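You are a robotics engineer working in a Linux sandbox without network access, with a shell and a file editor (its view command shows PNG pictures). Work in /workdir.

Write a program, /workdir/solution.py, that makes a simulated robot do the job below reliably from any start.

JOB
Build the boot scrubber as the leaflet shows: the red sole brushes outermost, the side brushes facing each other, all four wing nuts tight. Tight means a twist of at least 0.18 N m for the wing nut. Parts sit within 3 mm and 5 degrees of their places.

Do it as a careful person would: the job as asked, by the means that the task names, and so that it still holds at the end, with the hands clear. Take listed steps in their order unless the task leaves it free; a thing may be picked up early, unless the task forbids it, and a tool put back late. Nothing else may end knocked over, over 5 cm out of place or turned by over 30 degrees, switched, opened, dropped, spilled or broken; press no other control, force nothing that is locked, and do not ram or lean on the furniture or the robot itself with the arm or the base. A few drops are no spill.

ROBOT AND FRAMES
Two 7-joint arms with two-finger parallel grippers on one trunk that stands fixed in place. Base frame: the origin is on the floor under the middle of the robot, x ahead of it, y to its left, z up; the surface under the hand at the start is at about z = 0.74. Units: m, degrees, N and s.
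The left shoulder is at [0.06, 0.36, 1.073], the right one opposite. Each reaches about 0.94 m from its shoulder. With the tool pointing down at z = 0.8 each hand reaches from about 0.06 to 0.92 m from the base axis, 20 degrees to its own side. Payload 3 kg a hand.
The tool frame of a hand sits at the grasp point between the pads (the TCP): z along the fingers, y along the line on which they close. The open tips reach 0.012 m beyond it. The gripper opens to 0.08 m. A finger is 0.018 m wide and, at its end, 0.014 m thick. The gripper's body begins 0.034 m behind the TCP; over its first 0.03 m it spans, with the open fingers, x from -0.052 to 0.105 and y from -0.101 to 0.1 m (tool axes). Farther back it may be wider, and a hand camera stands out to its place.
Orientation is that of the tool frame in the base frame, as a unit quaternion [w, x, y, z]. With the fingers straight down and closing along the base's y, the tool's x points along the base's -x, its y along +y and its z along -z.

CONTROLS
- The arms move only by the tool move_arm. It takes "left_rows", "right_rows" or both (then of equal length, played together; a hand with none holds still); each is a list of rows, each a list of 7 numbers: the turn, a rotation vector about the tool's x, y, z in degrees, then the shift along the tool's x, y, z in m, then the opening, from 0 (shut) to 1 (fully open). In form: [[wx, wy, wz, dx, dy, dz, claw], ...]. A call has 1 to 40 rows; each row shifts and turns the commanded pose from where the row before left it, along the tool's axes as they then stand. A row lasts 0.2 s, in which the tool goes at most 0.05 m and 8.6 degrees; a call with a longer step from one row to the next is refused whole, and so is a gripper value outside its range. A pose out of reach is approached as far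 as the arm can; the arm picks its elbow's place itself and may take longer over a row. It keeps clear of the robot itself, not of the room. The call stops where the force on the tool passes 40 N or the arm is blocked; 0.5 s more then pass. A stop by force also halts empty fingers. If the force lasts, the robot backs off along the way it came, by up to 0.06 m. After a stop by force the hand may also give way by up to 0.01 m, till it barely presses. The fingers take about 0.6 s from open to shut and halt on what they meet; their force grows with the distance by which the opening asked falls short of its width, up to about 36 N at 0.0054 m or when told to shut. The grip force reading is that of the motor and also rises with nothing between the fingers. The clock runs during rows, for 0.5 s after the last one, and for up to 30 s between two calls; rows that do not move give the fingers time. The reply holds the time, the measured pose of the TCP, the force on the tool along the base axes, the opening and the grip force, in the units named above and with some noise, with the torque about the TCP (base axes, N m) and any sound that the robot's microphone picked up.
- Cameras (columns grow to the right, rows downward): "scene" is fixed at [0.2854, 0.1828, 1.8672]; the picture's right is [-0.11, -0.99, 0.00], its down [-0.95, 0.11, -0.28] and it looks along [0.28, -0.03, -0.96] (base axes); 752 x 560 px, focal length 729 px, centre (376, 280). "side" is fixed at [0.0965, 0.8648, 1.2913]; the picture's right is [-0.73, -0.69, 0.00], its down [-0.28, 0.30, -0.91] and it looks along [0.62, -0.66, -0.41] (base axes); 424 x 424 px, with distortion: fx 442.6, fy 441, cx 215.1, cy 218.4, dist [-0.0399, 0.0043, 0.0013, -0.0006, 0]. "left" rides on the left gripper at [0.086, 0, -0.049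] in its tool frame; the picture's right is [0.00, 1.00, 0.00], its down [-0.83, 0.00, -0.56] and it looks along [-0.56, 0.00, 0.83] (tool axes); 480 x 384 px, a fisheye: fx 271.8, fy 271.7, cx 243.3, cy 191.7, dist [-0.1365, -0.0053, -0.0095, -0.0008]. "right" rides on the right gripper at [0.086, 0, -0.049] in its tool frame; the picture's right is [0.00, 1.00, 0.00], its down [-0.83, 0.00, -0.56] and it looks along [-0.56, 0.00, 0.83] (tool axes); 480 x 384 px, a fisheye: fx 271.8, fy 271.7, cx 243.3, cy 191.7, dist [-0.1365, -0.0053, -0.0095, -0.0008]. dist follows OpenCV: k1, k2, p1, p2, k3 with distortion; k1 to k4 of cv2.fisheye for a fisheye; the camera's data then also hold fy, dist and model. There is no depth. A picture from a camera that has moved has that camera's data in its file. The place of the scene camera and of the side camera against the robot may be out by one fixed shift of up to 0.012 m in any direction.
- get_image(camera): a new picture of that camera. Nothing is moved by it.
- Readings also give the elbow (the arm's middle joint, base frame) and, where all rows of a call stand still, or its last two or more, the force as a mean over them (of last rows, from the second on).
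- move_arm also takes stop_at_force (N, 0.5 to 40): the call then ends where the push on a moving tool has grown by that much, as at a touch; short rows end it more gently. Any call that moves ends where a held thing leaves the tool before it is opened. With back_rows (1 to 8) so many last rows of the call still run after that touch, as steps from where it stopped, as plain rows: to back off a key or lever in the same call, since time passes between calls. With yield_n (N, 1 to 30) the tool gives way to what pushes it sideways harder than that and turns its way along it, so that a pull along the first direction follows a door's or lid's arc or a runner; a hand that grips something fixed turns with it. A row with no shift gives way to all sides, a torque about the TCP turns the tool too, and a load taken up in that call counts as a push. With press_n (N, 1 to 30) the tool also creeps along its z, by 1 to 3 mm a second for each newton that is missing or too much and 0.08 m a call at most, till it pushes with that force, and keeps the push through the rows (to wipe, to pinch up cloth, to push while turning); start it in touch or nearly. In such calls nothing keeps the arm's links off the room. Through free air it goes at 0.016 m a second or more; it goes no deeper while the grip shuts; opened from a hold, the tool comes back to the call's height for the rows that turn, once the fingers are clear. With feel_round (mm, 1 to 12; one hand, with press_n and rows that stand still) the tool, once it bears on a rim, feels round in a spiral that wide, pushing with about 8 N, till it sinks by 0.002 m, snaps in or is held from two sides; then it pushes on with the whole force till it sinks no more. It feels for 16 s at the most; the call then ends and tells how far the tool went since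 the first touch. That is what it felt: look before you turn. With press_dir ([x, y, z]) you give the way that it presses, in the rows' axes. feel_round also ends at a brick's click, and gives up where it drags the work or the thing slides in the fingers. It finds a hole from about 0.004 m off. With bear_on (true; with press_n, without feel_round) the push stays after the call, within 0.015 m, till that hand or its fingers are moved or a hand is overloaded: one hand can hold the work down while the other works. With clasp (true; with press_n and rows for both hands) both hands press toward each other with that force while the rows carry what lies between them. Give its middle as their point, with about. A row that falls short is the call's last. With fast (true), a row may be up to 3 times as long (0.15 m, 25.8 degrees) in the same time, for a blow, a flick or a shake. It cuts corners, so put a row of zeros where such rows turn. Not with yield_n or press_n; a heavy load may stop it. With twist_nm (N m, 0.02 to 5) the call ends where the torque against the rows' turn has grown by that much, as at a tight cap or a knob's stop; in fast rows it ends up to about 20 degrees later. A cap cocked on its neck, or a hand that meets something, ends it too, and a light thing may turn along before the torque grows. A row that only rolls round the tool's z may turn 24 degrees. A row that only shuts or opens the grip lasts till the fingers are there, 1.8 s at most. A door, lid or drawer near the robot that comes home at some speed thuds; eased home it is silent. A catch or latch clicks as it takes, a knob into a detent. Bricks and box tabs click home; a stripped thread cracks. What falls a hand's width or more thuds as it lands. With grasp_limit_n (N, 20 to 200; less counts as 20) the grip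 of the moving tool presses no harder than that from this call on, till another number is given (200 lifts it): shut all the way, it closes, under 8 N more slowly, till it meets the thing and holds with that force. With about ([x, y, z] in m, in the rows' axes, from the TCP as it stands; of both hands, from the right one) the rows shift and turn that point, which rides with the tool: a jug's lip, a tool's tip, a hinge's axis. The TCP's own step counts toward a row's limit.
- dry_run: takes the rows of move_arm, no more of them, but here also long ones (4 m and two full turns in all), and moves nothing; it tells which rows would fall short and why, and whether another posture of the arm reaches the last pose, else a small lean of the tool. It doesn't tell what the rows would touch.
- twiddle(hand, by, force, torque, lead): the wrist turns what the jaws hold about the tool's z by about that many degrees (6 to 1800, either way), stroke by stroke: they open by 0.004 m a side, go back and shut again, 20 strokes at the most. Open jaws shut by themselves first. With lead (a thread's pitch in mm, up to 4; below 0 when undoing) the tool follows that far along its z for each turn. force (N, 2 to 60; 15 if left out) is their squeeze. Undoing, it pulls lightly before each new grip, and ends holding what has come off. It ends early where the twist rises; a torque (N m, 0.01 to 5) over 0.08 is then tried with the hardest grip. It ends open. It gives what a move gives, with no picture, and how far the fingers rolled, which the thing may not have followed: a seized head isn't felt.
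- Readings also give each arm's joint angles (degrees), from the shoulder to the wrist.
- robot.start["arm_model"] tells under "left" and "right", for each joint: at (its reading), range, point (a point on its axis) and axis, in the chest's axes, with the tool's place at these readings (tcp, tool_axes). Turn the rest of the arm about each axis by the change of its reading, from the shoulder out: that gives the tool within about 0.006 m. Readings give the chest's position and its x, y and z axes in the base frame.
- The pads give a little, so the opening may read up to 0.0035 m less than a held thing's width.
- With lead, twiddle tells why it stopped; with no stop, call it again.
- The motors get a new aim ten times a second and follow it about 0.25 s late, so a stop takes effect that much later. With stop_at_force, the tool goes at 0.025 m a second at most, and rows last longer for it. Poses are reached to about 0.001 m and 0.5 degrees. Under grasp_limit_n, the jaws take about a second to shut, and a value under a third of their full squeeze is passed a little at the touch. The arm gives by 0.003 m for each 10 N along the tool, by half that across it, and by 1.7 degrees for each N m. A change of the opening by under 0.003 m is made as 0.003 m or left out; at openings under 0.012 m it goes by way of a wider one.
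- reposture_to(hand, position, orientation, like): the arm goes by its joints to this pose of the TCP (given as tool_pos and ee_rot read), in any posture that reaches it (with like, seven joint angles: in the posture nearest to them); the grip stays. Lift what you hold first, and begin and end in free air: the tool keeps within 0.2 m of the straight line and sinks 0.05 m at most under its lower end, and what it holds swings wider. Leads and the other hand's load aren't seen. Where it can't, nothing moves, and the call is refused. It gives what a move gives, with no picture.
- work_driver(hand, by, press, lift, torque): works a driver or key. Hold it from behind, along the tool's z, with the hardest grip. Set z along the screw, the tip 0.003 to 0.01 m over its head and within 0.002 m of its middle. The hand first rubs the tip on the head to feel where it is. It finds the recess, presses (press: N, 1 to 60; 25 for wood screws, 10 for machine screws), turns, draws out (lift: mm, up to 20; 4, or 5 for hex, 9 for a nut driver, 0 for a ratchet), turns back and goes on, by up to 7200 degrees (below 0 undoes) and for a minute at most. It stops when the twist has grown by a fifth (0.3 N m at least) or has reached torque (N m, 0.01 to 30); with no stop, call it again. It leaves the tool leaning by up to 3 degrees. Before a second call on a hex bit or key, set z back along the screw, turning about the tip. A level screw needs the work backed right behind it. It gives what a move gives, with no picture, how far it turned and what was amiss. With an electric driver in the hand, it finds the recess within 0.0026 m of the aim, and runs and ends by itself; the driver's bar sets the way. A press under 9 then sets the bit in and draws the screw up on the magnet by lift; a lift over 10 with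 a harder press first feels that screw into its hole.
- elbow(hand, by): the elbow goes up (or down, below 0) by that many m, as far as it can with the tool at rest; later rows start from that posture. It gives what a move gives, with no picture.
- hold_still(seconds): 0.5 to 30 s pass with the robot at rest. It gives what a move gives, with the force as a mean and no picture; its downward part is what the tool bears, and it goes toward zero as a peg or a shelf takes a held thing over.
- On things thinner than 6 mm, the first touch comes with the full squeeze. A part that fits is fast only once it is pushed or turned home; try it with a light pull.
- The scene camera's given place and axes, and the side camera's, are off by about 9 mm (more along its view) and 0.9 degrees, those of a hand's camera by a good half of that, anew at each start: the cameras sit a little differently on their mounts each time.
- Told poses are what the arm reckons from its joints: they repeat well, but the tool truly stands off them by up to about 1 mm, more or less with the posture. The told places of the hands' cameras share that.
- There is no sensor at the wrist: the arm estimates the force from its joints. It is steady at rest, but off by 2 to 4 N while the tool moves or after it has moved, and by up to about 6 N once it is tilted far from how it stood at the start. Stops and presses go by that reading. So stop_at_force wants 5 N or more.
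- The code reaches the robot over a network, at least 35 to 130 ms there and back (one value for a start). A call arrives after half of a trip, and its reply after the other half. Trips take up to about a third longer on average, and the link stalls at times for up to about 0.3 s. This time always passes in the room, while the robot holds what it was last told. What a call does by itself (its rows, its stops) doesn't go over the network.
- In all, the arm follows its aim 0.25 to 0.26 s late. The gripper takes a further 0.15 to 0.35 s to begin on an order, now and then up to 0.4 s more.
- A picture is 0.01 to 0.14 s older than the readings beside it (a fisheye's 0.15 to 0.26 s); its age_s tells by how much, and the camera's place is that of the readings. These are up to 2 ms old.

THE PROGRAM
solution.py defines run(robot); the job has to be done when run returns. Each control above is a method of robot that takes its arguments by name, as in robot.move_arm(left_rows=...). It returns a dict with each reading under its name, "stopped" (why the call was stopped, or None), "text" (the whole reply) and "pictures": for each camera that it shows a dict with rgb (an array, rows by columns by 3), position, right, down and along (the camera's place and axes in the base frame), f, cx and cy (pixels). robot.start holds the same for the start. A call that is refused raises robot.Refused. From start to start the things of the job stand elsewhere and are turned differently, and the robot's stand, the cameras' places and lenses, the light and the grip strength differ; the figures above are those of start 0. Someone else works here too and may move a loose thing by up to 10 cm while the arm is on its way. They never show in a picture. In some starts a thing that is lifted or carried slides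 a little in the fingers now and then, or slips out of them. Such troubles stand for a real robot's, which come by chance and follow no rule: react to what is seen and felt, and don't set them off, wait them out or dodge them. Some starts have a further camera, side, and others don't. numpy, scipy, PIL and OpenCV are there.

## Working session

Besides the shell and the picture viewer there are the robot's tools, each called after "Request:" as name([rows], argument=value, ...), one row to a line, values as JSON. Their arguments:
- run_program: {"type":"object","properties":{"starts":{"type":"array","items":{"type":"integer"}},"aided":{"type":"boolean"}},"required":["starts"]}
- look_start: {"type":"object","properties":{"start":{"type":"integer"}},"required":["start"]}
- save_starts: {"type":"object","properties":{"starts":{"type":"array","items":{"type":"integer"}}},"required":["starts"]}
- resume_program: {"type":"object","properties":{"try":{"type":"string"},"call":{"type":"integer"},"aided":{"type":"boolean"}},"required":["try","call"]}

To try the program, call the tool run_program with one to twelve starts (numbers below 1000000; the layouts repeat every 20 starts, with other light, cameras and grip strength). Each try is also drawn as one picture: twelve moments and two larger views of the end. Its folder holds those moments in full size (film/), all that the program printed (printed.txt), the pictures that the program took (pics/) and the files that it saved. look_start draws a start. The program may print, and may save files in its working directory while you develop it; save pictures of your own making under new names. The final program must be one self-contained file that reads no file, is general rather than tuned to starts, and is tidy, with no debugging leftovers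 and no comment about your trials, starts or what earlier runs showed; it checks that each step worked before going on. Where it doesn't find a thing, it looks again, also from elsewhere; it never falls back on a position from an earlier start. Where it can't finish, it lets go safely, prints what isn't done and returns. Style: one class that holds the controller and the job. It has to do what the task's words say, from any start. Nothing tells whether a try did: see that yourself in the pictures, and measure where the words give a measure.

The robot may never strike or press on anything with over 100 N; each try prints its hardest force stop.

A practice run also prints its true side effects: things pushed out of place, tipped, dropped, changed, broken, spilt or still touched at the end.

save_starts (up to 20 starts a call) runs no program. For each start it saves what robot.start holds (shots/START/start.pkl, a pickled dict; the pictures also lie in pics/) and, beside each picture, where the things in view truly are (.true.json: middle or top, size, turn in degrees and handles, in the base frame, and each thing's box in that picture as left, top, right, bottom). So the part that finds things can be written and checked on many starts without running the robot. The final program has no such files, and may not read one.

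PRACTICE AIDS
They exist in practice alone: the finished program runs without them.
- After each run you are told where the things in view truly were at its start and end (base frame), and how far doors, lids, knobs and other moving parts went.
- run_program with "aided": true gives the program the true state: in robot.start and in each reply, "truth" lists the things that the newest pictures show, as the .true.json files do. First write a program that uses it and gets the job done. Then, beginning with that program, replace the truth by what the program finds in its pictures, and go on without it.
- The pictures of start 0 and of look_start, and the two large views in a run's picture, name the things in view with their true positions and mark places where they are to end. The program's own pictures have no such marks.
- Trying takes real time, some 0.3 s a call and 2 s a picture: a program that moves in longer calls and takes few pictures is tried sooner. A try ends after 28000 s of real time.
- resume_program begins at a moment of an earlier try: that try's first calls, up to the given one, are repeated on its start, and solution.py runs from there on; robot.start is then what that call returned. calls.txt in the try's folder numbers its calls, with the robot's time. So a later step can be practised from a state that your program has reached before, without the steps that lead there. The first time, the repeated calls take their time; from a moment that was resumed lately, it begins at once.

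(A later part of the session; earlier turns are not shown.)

```bash
cd /workdir; ls; ls src tools runs; cat solution.py; wc -l src/*.py tools/*.py
```

```text
pics
runs
shots
solution.py
src
start0
tools
v
runs:
002_start0
003_start2
004_start0
004_start1
004_start10
004_start8
005_start2
006_start2
007_start0
007_start1
007_start2
007_start3
007_start4
007_start5
007_start6
007_start7
007_start8
007_start9

src:
a_geom.py
b_models.py
c_vision.py
k_motion.py

tools:
__pycache__
ba.py
cam0.py
ctl0.py
dev.py
rec.py
shapefit.py
t1.py
t2.py
t3.py
t4.py
t5.py
tr.py
import sys; sys.path.insert(0,'/workdir/tools')
from dev import *
import rec
Scrubber.init_job=lambda s:None
def job(r):
    s=Scrubber(r)
    T=r.start['truth']; seen=list(T)
    b=np.array([t for t in T if t['name']=='scrubber base'][0]['centre']); b[2]=.76
    park={'left':pose([.36,.42,1.05])@DOWN,'right':pose([.36,-.42,1.05])@DOWN}
    for h in park: s.move(h,park[h])
    def shot(h,T,tag):
        r.tag=tag; s.move(h,T,rest=2); s.look(h)
        for t in r.truth:
            if not any(o['name']==t['name'] and o['centre']==t['centre'] for o in seen): seen.append(t)
    for h,g in (('left',1),('right',-1)):
        for x,y in ((.42,.44),(.70,.44),(.70,.13),(.42,.13)):
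            shot(h,pose([x,g*y,1.02])@turn(Y,8)@DOWN,'survey')
        az=s.azimuth(h,b)
        for yaw in (0,g*75,-g*40,-g*115):
            shot(h,s.viewpoint(h,b,.24,az+yaw,0,-3),'calib')
        s.move(h,pose([.55,g*.2,.98])@DOWN)
        for t in list(seen):
            p=np.array(t['centre'])
            if (p[1]-b[1])*g<0 or t['name'] in('scrubber base',): continue
            az=s.azimuth(h,p)
            if t['name'] in('spacer','wing nut'):
                for yaw,below in((0,-18),(g*50,0)):
                    T=s.viewpoint(h,p,.17,az+yaw,0,below)
                    near=np.linalg.norm(T[:2,3]-b[:2])<.24
                    if near: T[2,3]=max(T[2,3],.87)
                    up=lambda T:shift(z=max(0,.9-T[2,3]))@T
                    r.tag=t['name']; s.move(h,up(s.aim[h]),up(T),T,rest=2); s.look(h)
            elif t['name'] in ('soft sole brush','side brush'):
                T=s.viewpoint(h,p,.22,az,0,-10); r.tag=t['name']; s.move(h,up(s.aim[h]) if 'up' in dir() else s.aim[h],T,rest=2); s.look(h)
        s.move(h,shift(z=.08)@s.aim[h],park[h])
    pickle.dump(seen,open('truth.pkl','wb'))
def run(robot): rec.main(job,robot)
  153 src/a_geom.py
   38 src/b_models.py
   89 src/c_vision.py
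  103 src/k_motion.py
   57 tools/ba.py
   16 tools/cam0.py
   35 tools/ctl0.py
   28 tools/dev.py
   26 tools/rec.py
   48 tools/shapefit.py
   27 tools/t1.py
   22 tools/t2.py
   15 tools/t3.py
   22 tools/t4.py
    9 tools/t5.py
    7 tools/tr.py
  695 total
```

```bash
cd /workdir; cat src/a_geom.py src/b_models.py src/c_vision.py src/k_motion.py
```

```text
"""Builds the boot scrubber shown on the leaflet with a two-armed robot.

Every part is found with the hand cameras: colours propose it, and the edges of its known shape
fix its pose. Grips are chosen by checking reach and clearance against a model of the table.
"""
from functools import lru_cache
from itertools import product
from types import SimpleNamespace as Record

import cv2
import numpy as np
from scipy.spatial import ConvexHull
from scipy.spatial.transform import Rotation

MM = 0.001
TABLE = 0.740
X, Y, Z = np.eye(3)
HANDS = ("left", "right")


# ---------------------------------------------------------------- poses (4 x 4 matrices)

def pose(position=(0, 0, 0), rotation=np.eye(3)):
    matrix = np.eye(4)
    matrix[:3, :3], matrix[:3, 3] = rotation, position
    return matrix


def shift(x=0.0, y=0.0, z=0.0):
    return pose((x, y, z))


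def turn(axis, degrees):
    return pose(rotation=Rotation.from_rotvec(np.radians(degrees) * np.asarray(axis, float)).as_matrix())


def nudge(step):
    """The pose of a small step: a shift, then a rotation vector in radians."""
    return pose(step[:3], Rotation.from_rotvec(step[3:]).as_matrix())


def inverse(matrix):
    return pose(-matrix[:3, :3].T @ matrix[:3, 3], matrix[:3, :3].T)


def apply(matrix, points):
    return points @ matrix[:3, :3].T + matrix[:3, 3]


def unit(vector):
    return vector / (np.linalg.norm(vector, axis=-1, keepdims=True) + 1e-12)


def rotation_vector(a, b):
    """The turn from pose a to pose b about a's axes, in degrees."""
    return Rotation.from_matrix(a[:3, :3].T @ b[:3, :3]).as_rotvec(degrees=True)


def distance(a, b):
    return float(np.linalg.norm(a[:3, 3] - b[:3, 3]))


def angle(a, b):
    return float(np.linalg.norm(rotation_vector(a, b)))


def angle_between(u, v):
    return float(np.degrees(np.arccos(np.clip(unit(u) @ unit(v), -1, 1))))


def heading(vector):
    return float(np.degrees(np.arctan2(vector[1], vector[0])))


DOWN = turn(Y, 180)


# ---------------------------------------------------------------- shapes: unions of convex solids

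def solid(corners, material="", edges=True):
    """The convex hull of corners given in mm."""
    corners = np.asarray(corners, float) * MM
    hull = ConvexHull(corners)
    planes = np.unique(hull.equations.round(7), axis=0)
    return Record(corners=corners, hull=hull, normals=planes[:, :3], offsets=planes[:, 3],
                  material=material, edges=edges, middle=corners.mean(0),
                  radius=np.linalg.norm(corners - corners.mean(0), axis=1).max())


def box(xs, ys, zs, material="", edges=True):
    return solid(list(product(xs, ys, zs)), material, edges)


def circle(x, y, z, radius, count=24):
    a = np.arange(count) * 2 * np.pi / count
    return np.column_stack([x + radius * np.cos(a), y + radius * np.sin(a), np.full(count, z)])


def lathe(x, y, profile, material="", edges=True):
    """A round solid about an upright axis; the profile lists (z, radius)."""
    return solid(np.vstack([circle(x, y, z, radius) for z, radius in profile]), material, edges)


def depth_in(body, points):
    """How far points lie outside a solid (negative inside); too small only near its corners."""
    return (points @ body.normals.T + body.offsets).max(-1)


def shape(solids, holes=(), spacing=3.0):
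    """Solids with points along their edges; holes are (x, y, z, radius, +1 on top or -1 below)."""
    rows = []
    for index, body in enumerate(solids):
        hull = body.hull
        for face, (corners, neighbours) in enumerate(zip(hull.simplices, hull.neighbors)):
            for k, other in enumerate(neighbours):
                n1, n2 = hull.equations[face, :3], hull.equations[other, :3]
                if other < face or n1 @ n2 > 0.9999 or not body.edges:
                    continue
                a, b = body.corners[np.delete(corners, k)]
                length = np.linalg.norm(b - a)
                count = max(1, round(length / (spacing * MM)))
                for t in (np.arange(count) + 0.5) / count:
                    rows.append([*(a + t * (b - a)), *((b - a) / length), *n1, *n2, n1 @ n2 > 0.9, index])
    for x, y, z, radius, side in holes:
        for point in circle(0, 0, 0, 1, 16):
            rows.append([*((np.array([x, y, z]) + radius * point) * MM), *np.cross(Z, point),
                         *(side * Z), *(side * Z), False, -1])
    rows = np.array(rows, float).reshape(-1, 14)
    for index, body in enumerate(solids):
        rows = rows[(rows[:, 13] == index) | (rows[:, 13] < 0) | (depth_in(body, rows[:, :3]) > -0.05 * MM)]
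    return Record(solids=solids, points=rows[:, :3], tangents=rows[:, 3:6], faces=(rows[:, 6:9], rows[:, 9:12]),
                  rounded=rows[:, 12] > 0, owner=rows[:, 13].astype(int),
                  corners=np.vstack([body.corners for body in solids]))


def hidden_by(solids, eye, points, margin=0.0):
    """Which points cannot be seen from the eye; all in the frame of the solids."""
    hidden = np.zeros(len(points), bool)
    rays = points - eye
    lengths = np.linalg.norm(rays, axis=1)
    rays = rays / lengths[:, None]
    for body in solids:
        to_body = body.middle - eye
        near = np.flatnonzero(to_body @ to_body - (rays @ to_body) ** 2 < (body.radius + 2 * abs(margin)) ** 2)
        if len(near) == 0:
            continue
        slope = rays[near] @ body.normals.T
        slope[np.abs(slope) < 1e-9] = 1e-9
        crossing = (margin - body.offsets - body.normals @ eye) / slope
        enter = np.where(slope < 0, crossing, 0).max(1)
        leave = np.where(slope > 0, crossing, np.inf).min(1)
        hidden[near] |= (enter < leave) & (enter < lengths[near] - 0.5 * MM)
    return hidden


# ---------------------------------------------------------------- the robot's hand

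NOMINAL_MOUNT = pose((0.086, 0, -0.049)) @ turn(Y, -34.2) @ turn(Z, 90)
LENS_RADIUS = 238
OPENING = 0.08
FINGER_TIP = 12 * MM
ARM_LENGTH, WRIST_BACK, WRIST_ASIDE = 0.7194, 0.207, 0.088
WRIST_MIDDLE = {"left": -45, "right": 45}
WRIST_RANGE = 164

HAND_SOLIDS = [
    solid([(x, y, z) for z, half in ((-34, 20), (-45, 22), (-105, 24)) for x in (-half, half) for y in (-103, 103)]),
    box((-52, -20), (-16, 16), (-86, -44)),
    solid([(x, y, z) for x, z in ((68, -60), (89, -46), (112, -70), (90, -86)) for y in (-13, 13)]),
    solid([(x, y, z) for x, z in ((20, -92), (20, -105), (80, -68), (85, -81)) for y in (-7, 7)]),
    lathe(0, 0, [(-85, 33), (-105, 47), (-260, 55)]),
    solid(np.vstack([circle(x, y, z, 25, 8) for x, y in ((0, 0), (-48, -48), (-48, 48), (48, 48), (48, -48)) for z in (-105, -155)])),
]


def finger_solids(width, tip=FINGER_TIP / MM, pad=7.0):
    gap = width / MM / 2
    knuckle = ((9.5, 7.5, -pad), (9.5, 15, -pad), (10.5, 17.5, -23), (10.5, 26, -23))
    return [body for s in (1, -1) for body in (
        box((-9, 9), (s * gap, s * (gap + 14)), (-pad, tip)),
        solid([(a * x, s * (gap + y), z) for x, y, z in knuckle for a in (1, -1)]),
        box((-10.5, 10.5), (s * (gap + 11.5), s * (gap + 26)), (-36, -23)))]


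@lru_cache(maxsize=None)
def gripper_solids(width):
    """What a hand hides from its own camera."""
    return finger_solids(width, tip=9) + HAND_SOLIDS[:1]


EDGE_CONTRAST = 0.05


# ---------------------------------------------------------------- pictures

def project(view, points):
    """Pixels of points in the camera's frame."""
    radius = np.hypot(points[..., 0], points[..., 1]) + 1e-12
    theta = np.arctan2(radius, points[..., 2])
    t2, k = np.minimum(theta, 1.15) ** 2, view.dist
    scale = theta * (1 + t2 * (k[0] + t2 * (k[1] + t2 * (k[2] + t2 * k[3])))) / radius
    return points[..., :2] * scale[..., None] * view.focal + view.centre


def in_picture(view, pixels, border=3):
    height, width = view.rgb.shape[:2]
    return ((np.linalg.norm(pixels - view.centre, axis=-1) < LENS_RADIUS - border) & (pixels[..., 1] > border)
            & (pixels[..., 1] < height - 1 - border) & (pixels[..., 0] > border) & (pixels[..., 0] < width - 1 - border))


def sample(image, pixels):
    """The image's values at an array of pixels with two leading dimensions."""
    pixels = pixels.astype(np.float32)
    return cv2.remap(image, pixels[..., 0], pixels[..., 1], cv2.INTER_LINEAR, borderMode=cv2.BORDER_REPLICATE)


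def make_view(picture, mount, width):
    """A hand camera's picture with the tool's pose, the camera's true pose and the image's gradients."""
    axes = Rotation.from_matrix(np.column_stack([picture[k] for k in ("right", "down", "along")])).as_matrix()
    tool = pose(picture["position"], axes) @ inverse(NOMINAL_MOUNT)
    view = Record(rgb=picture["rgb"], tool=tool, camera=tool @ mount, width=width, dist=picture["dist"],
                  focal=np.array([picture["f"], picture["fy"]]), centre=np.array([picture["cx"], picture["cy"]]))
    smooth = cv2.GaussianBlur(view.rgb.astype(np.float32), (0, 0), 0.7)
    level = cv2.GaussianBlur(smooth.mean(2), (0, 0), 3)[..., None] + 25
    view.gradient = [cv2.Scharr(smooth, -1, dx, 1 - dx, scale=1 / 32) / level for dx in (1, 0)]
    return view


def visible_edges(view, model, placed, blockers=()):
    """The edge points of a placed model that a view shows: their indices, pixels and image normals."""
    local = inverse(view.camera) @ placed
    eye = inverse(local)[:3, 3]
    sight = unit(eye - model.points)
    f1, f2 = ((sight * normals).sum(1) for normals in model.faces)
    index = np.flatnonzero(np.where(model.rounded, f1 * f2 < 0, np.maximum(f1, f2) > 0.08))
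    index = index[in_picture(view, project(view, apply(local, model.points[index])))]
    index = index[~hidden_by(model.solids, eye, model.points[index], -0.05 * MM)]
    for solids, where in [(gripper_solids(round(view.width, 3)), view.tool), *blockers]:
        into = inverse(where)
        index = index[~hidden_by(solids, apply(into, view.camera[:3, 3]),
                                 apply(into @ placed, model.points[index]), 0.8 * MM)]
    pixels = project(view, apply(local, model.points[index]))
    along = project(view, apply(local, model.points[index] + 0.1 * MM * model.tangents[index])) - pixels
    return index, pixels, unit(along[:, ::-1] * [1, -1])


def edge_strength(view, pixels, normals):
    """The contrast across an edge at pixels (points by places by 2), less half of that along it."""
    gx, gy = (sample(g, pixels) for g in view.gradient)
    nx, ny = normals[:, 0, None, None], normals[:, 1, None, None]
    across = np.linalg.norm(gx * nx + gy * ny, axis=-1)
    return np.maximum(across - 0.5 * np.linalg.norm(gx * ny - gy * nx, axis=-1), 0)


def match_edges(view, model, placed, reach, blockers=()):
    """For each visible edge point: the offset to the image's edge (pixels), its weight, and how it moves."""
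    index, pixels, normals = visible_edges(view, model, placed, blockers)
    if len(index) == 0:
        return None
    offsets = np.arange(-2 * reach - 1, 2 * reach + 1.1, 0.5)
    strength = edge_strength(view, pixels[:, None] + offsets[:, None] * normals[:, None], normals)
    before, here, after = strength[:, :-2], strength[:, 1:-1], strength[:, 2:]
    merit = here / (here + EDGE_CONTRAST) * np.exp(-0.5 * (offsets[1:-1] / reach) ** 2) * (here > before) * (here >= after)
    best = (np.arange(len(index)), merit.argmax(1))
    fine = 0.25 * (after[best] - before[best]) / np.maximum(2 * here[best] - before[best] - after[best], 1e-9)
    weight = here[best] ** 2 / (here[best] ** 2 + EDGE_CONTRAST ** 2) * (merit[best] > 0)
    points = apply(inverse(view.camera) @ placed, model.points[index])
    slope = np.column_stack([((project(view, points + 1e-5 * axis) - pixels) * normals).sum(1) / 1e-5 for axis in np.eye(3)])
    return Record(index=index, pixels=pixels, normals=normals, points=points, slope=slope, weight=weight,
                  offset=offsets[1:-1][best[1]] + np.clip(fine, -0.25, 0.25))


def solve_robustly(jacobian, offset, weight, stiffness, strain, scale):
    """The step that explains the offsets, held back by springs that are already strained."""
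    step = np.zeros(jacobian.shape[1])
    for width in (3 * scale, 1.5 * scale, scale, scale):
        w = weight / (1 + ((offset - jacobian @ step) / width) ** 2) ** 2
        normal = jacobian.T @ (jacobian * w[:, None]) + stiffness
        step = np.linalg.solve(normal, jacobian.T @ (w * offset) - stiffness @ strain)
    return step


class Scrubber:
    """The controller of both arms and the job that they do."""

    def __init__(self, robot):
        self.robot = robot
        self.reading = robot.start
        self.bias = {hand: np.zeros(3) for hand in HANDS}
        self.aim = {hand: self.tool(hand) for hand in HANDS}
        self.claw = {hand: 1.0 for hand in HANDS}
        self.mount = {hand: NOMINAL_MOUNT for hand in HANDS}
        chest = pose(robot.start["chest position"], np.transpose(robot.start["chest axes"]))
        self.shoulder = {hand: apply(chest, np.array(robot.start["arm_model"][hand]["point"][0])) for hand in HANDS}
        self.init_job()

    # ------------------------------------------------------------ moving

    def tool(self, hand):
        """The measured pose of the tool, in the same reckoning as its camera's pictures."""
        w, x, y, z = self.reading[hand + "_ee_rot"]
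        return pose(self.reading[hand + "_tool_pos"] + self.bias[hand], Rotation.from_quat([x, y, z, w]).as_matrix())

    def width(self, hand):
        return self.reading[hand + "_width"]

    def azimuth(self, hand, point):
        return heading(point - self.shoulder[hand])

    def yaw_and_lean(self, hand, tool):
        """The tool's yaw, wound as the wrist can take it, and its lean from straight down."""
        attitude = tool[:3, :3] @ DOWN[:3, :3].T
        _, _, z, w = Rotation.from_matrix(attitude).as_quat()
        middle = self.azimuth(hand, tool[:3, 3]) + WRIST_MIDDLE[hand]
        yaw = middle + (np.degrees(2 * np.arctan2(z, w)) - middle + 180) % 360 - 180
        return yaw, Rotation.from_matrix(turn(Z, -yaw)[:3, :3] @ attitude).as_rotvec()

    def spare_reach(self, hand, tool):
        """How much further the arm could stretch (m) and the wrist could wind (degrees) at this pose."""
        flange = tool[:3, 3] - WRIST_BACK * tool[:3, 2] - self.shoulder[hand]
        along = flange @ tool[:3, 2]
        across = np.linalg.norm(flange - along * tool[:3, 2]) - WRIST_ASIDE
        wound = self.yaw_and_lean(hand, tool)[0] - self.azimuth(hand, tool[:3, 3]) - WRIST_MIDDLE[hand]
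        return ARM_LENGTH - np.hypot(along, across), WRIST_RANGE - abs(wound)

    def poses_between(self, hand, start, goal, step=0.045, swing=8.0):
        (yaw0, lean0), (yaw1, lean1) = self.yaw_and_lean(hand, start), self.yaw_and_lean(hand, goal)
        turned = abs(yaw1 - yaw0) + np.degrees(np.linalg.norm(lean1 - lean0))
        count = int(max(distance(start, goal) / step, turned / swing)) + 1
        return [pose(start[:3, 3] + t * (goal[:3, 3] - start[:3, 3])) @ turn(Z, yaw0 + t * (yaw1 - yaw0))
                @ nudge([0, 0, 0, *(lean0 + t * (lean1 - lean0))]) @ DOWN for t in np.arange(1, count + 1) / count]

    def rows_through(self, hand, goals, step=0.045, swing=8.0):
        poses = [self.aim[hand]]
        for goal in goals:
            poses += self.poses_between(hand, poses[-1], goal, step, swing)
        return [[*rotation_vector(a, b), *(inverse(a) @ b)[:3, 3], self.claw[hand]] for a, b in zip(poses, poses[1:])]

    def play(self, hand, rows, **options):
        """Runs rows; tells whether they all ran. Otherwise the aim is taken up where the tool stands."""
        for first in range(0, len(rows), 40):
            part = np.array(rows[first:first + 40], float)
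            self.reading = self.robot.move_arm(**{hand + "_rows": part.tolist()}, **options)
            for row in part:
                self.aim[hand] = self.aim[hand] @ nudge([*row[3:6], *np.radians(row[:3])])
            halted = self.reading["stopped"] or any("out of reach" in key for key in self.reading)
            if halted or "press_n" in options:
                self.aim[hand] = self.tool(hand)
            if halted:
                return False
        return True

    def rest(self, hand, count=2):
        return [[0] * 6 + [self.claw[hand]]] * count

    def move(self, hand, *goals, step=0.045, rest=0, **options):
        return self.play(hand, self.rows_through(hand, goals, step) + self.rest(hand, rest), **options)

    def can_move(self, hand, *goals):
        rows = np.array(self.rows_through(hand, goals, step=0.2, swing=40), float)
        return "in reach" in self.robot.dry_run(**{hand + "_rows": rows.tolist()})["text"]

    def look(self, hand):
        """A new view from a hand that stands still."""
        view = make_view(self.robot.get_image(camera=hand)["pictures"][hand], self.mount[hand], self.width(hand))
        bias = view.tool[:3, 3] - self.reading[hand + "_tool_pos"]
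        self.aim[hand] = pose(bias - self.bias[hand]) @ self.aim[hand]
        self.bias[hand], view.hand = bias, hand
        return view

    def viewpoint(self, hand, target, back, yaw, pitch=0.0, below=0.0):
        """A tool pose in reach that shows the target from that far, so many degrees below the picture's middle."""
        while True:
            attitude = turn(Z, yaw) @ turn(Y, pitch) @ DOWN
            camera = attitude @ NOMINAL_MOUNT @ turn(X, -below)
            tool = pose(target - back * camera[:3, 2] - camera[:3, 3]) @ attitude
            spare = self.spare_reach(hand, tool)[0]
            if spare > 0.015 or pitch <= -5:
                break
            pitch -= 5
        while self.spare_reach(hand, tool)[0] < 0.015:
            tool = pose(0.005 * unit((self.shoulder[hand] - tool[:3, 3]) * [1, 1, 0])) @ tool
        return tool
```

```bash
cd /workdir; cat tools/dev.py tools/rec.py tools/shapefit.py tools/tr.py
```

```text
import pickle, sys, glob, time
_src=''.join(open(f).read() for f in sorted(glob.glob('/workdir/src/[a-z]_*.py')))
exec(compile(_src,'solution_all','exec'))
np.set_printoptions(precision=2,suppress=True,linewidth=200)
def load(r): return pickle.load(open(f'/workdir/runs/{r}/log.pkl','rb'))
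def mkview(d,mount=NOMINAL_MOUNT):
    v=make_view(d,mount,d['read'][d['cam']+'_width']); v.tag=d['tag']; v.hand=d['cam']; v.truth=d['truth']; return v
def overlay(view,items,zoom=3,crop=None,gain=1.3,match=None):
    im=cv2.resize(np.clip(view.rgb*gain,0,255).astype(np.uint8),None,fx=zoom,fy=zoom,interpolation=cv2.INTER_CUBIC)[:,:,::-1].copy()
    allp=[]
    for m,T in items:
        idx,px,n=visible_edges(view,m,T); allp.append(px)
        for p in px: cv2.circle(im,tuple(int(round(v*16)) for v in (p+.5)*zoom-.5),12,(255,0,255),-1,cv2.LINE_AA,4)
    if crop:
        allp=np.vstack(allp); c=(allp.min(0)+allp.max(0))/2 if len(allp) else view.centre
        im=cv2.getRectSubPix(im,crop,tuple(float(round(x)) for x in c*zoom))
    return im
def grid(ims,n):
    ims=list(ims)
    while len(ims)%n: ims.append(np.zeros_like(ims[0]))
    return np.vstack([np.hstack(ims[i:i+n]) for i in range(0,len(ims),n)])
def load(r):
    f=open(glob.glob(f'/workdir/runs/{r}/log.pkl')[0],'rb'); x=pickle.load(f)
    if isinstance(x,list): return x
    out=[]; load.start=x['start']
    while True:
        try: out.append(pickle.load(f))
        except Exception: return out
"""development wrapper: records pictures and calls, sends prints to out.txt"""
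import pickle, sys, time, traceback, numpy as np
class Rec:
    def __init__(s,robot):
        s.r=robot; s.start=robot.start; s.Refused=robot.Refused; s.last=robot.start; s.n=0; s.np=0; s.tag=''; s.t0=time.time()
        s.f=open('log.pkl','wb'); s.calls=open('calls2.txt','w',buffering=1); s.truth=robot.start.get('truth')
        pickle.dump(dict(start={k:v for k,v in robot.start.items() if k!='pictures'}),s.f)
    def __getattr__(s,name):
        def f(**k):
            r=getattr(s.r,name)(**k); s.n+=1
            if name=='get_image':
                c=k['camera']; d=dict(r['pictures'][c]); s.truth=r.get('truth')
                d.update(cam=c,tag=s.tag,truth=s.truth,call=s.n,read={a:b for a,b in s.last.items() if a not in('pictures','truth','text','arm_model')})
                pickle.dump(d,s.f); s.f.flush(); print(s.n,'pic',c,'#%d'%s.np,s.tag,file=s.calls); s.np+=1
            elif name=='dry_run': print(s.n,name,r['text'][:150],file=s.calls)
            else:
                s.last=r; h=k.get('hand') or ('left' if 'left_rows' in k else 'right')
                extra={a:b for a,b in r.items() if a not in s.start and a!='truth' and 'allow' not in a and 'mean' not in a}
                print(s.n,r['clock'],name,h[0],len(k.get(h+'_rows',[])),{a:b for a,b in k.items() if 'rows' not in a or a=='back_rows'} or '',r[h+'_tool_pos'],'w',r[h+'_width'],r[h+'_grasp_force'],'F',r[h+'_contact_force'],'T',r[h+'_ft_torque'],(r['stopped'] or '')[:90],extra or '',file=s.calls)
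            return r
        return f
def main(fn,robot):
    out=sys.stdout; sys.stdout=open('out.txt','w',buffering=1); r=Rec(robot)
    try: fn(r)
    except Exception: traceback.print_exc(file=sys.stdout); print('CRASH',traceback.format_exc()[-200:],file=out)
    print('real %.0f s, cpu %.0f s, calls %d, pics %d'%(time.time()-r.t0,time.process_time(),r.n,r.np)); sys.stdout=out
from dev import *
def fit_all(builder,par,groups,mounts,free_mount=True,free_view=False,reaches=(6,4,3,2,1.5,1,1,1),fixed=(),pose_sigma=None,intr=False):
    """groups: list of dict(views=[...], T=pose, tool=False); view.key selects the mount"""
    names=[k for k in par if k not in fixed]; keys=list(mounts)
    views=[v for g in groups for v in g['views']]
    for v in views:
        if not hasattr(v,'dv'): v.dv=np.zeros(6)
    for reach in reaches:
        m=builder(**par); dP=[]
        for k in names:
            m2=builder(**{**par,k:par[k]+1e-3})
            if len(m2.points)==len(m.points) and np.abs(m2.points-m.points).max()<1e-5: dP.append((m2.points-m.points)/1e-3)
            else:
                from scipy.spatial import cKDTree
                d,i=cKDTree(m2.points).query(m.points); x=(m2.points[i]-m.points)/1e-3; x[d>1e-5]=0; dP.append(x)
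        n=len(names)+6*len(groups)+6*len(keys)+6*len(views)+3
        J=[];r=[];w=[];vi=0;own=[]
        for gi,g in enumerate(groups):
            for v in g['views']:
                v.camera=v.tool@mounts[v.key]@nudge(v.dv)
                e=match_edges(v,m,g['T'],reach)
                if e is not None:
                    j=np.zeros((len(e.index),n)); L=inverse(v.camera)@g['T']
                    s=e.slope@L[:3,:3]
                    for a,d in enumerate(dP): j[:,a]=(s*d[e.index]).sum(1)
                    o=len(names)+6*gi; j[:,o:o+3]=s; j[:,o+3:o+6]=np.cross(m.points[e.index],s)
                    jc=-np.hstack([e.slope,np.cross(e.points,e.slope)])
                    o=len(names)+6*len(groups)+6*keys.index(v.key); j[:,o:o+6]=jc
                    o=len(names)+6*len(groups)+6*len(keys)+6*vi; j[:,o:o+6]=jc
                    rel=(e.pixels-v.centre)
                    j[:,-3]=(rel*e.normals).sum(1); j[:,-2:]=e.normals
                    J.append(j);r.append(e.offset);w.append(e.weight);own.append(np.full(len(e.index),vi))
                vi+=1
        J=np.vstack(J);r=np.concatenate(r);w=np.concatenate(w);own=np.concatenate(own)
        sig=[3]*len(names)+list(pose_sigma or [.01]*3+[.1]*3)*len(groups)+([.01]*3+[.03]*3 if free_mount else [1e-8]*6)*len(keys)+([.0004]*3+[.001]*3 if free_view else [1e-8]*6)*len(views)+([.01,1e-8,1e-8] if intr else [1e-8]*3)
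        strain=np.zeros(n); o=len(names)+6*len(groups)+6*len(keys); strain[o:-3]=np.concatenate([v.dv for v in views])
        st=solve_robustly(J,r,w,np.diag(1/np.array(sig)**2),strain,max(.5,reach/2.5))
        for a,k in enumerate(names): par[k]+=st[a]
        for gi,g in enumerate(groups): o=len(names)+6*gi; g['T']=g['T']@nudge(st[o:o+6])
        for i,k in enumerate(keys): o=len(names)+6*len(groups)+6*i; mounts[k]=mounts[k]@nudge(st[o:o+6])
        for i,v in enumerate(views):
            o=len(names)+6*len(groups)+6*len(keys)+6*i; v.dv=v.dv+st[o:o+6]; v.focal=v.focal*(1+st[-3])
    for v in views: v.camera=v.tool@mounts[v.key]@nudge(v.dv)
    res=r-J@st
    print('median res',np.median(np.abs(res[w>.3])).round(3),'per view',np.array([np.median(np.abs(res[(w>.3)&(own==i)])) if ((w>.3)&(own==i)).any() else -1 for i in range(len(views))]).round(2), 'f',views[0].focal)
    return par
def show(T): return f"{T[:3,3]*1000} rv {Rotation.from_matrix(T[:3,:3]).as_rotvec(degrees=True)}"
def tpose(t): return pose(t['centre'])@turn(Z,t['yaw'])
import json,glob
def truth(i):
    out=[]
    for f in sorted(glob.glob(f'/workdir/shots/{i}/pics/*.true.json')):
        for t in json.load(open(f))['things']:
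            if not any(o['name']==t['name'] and o['centre']==t['centre'] for o in out): out.append(t)
    return out
```

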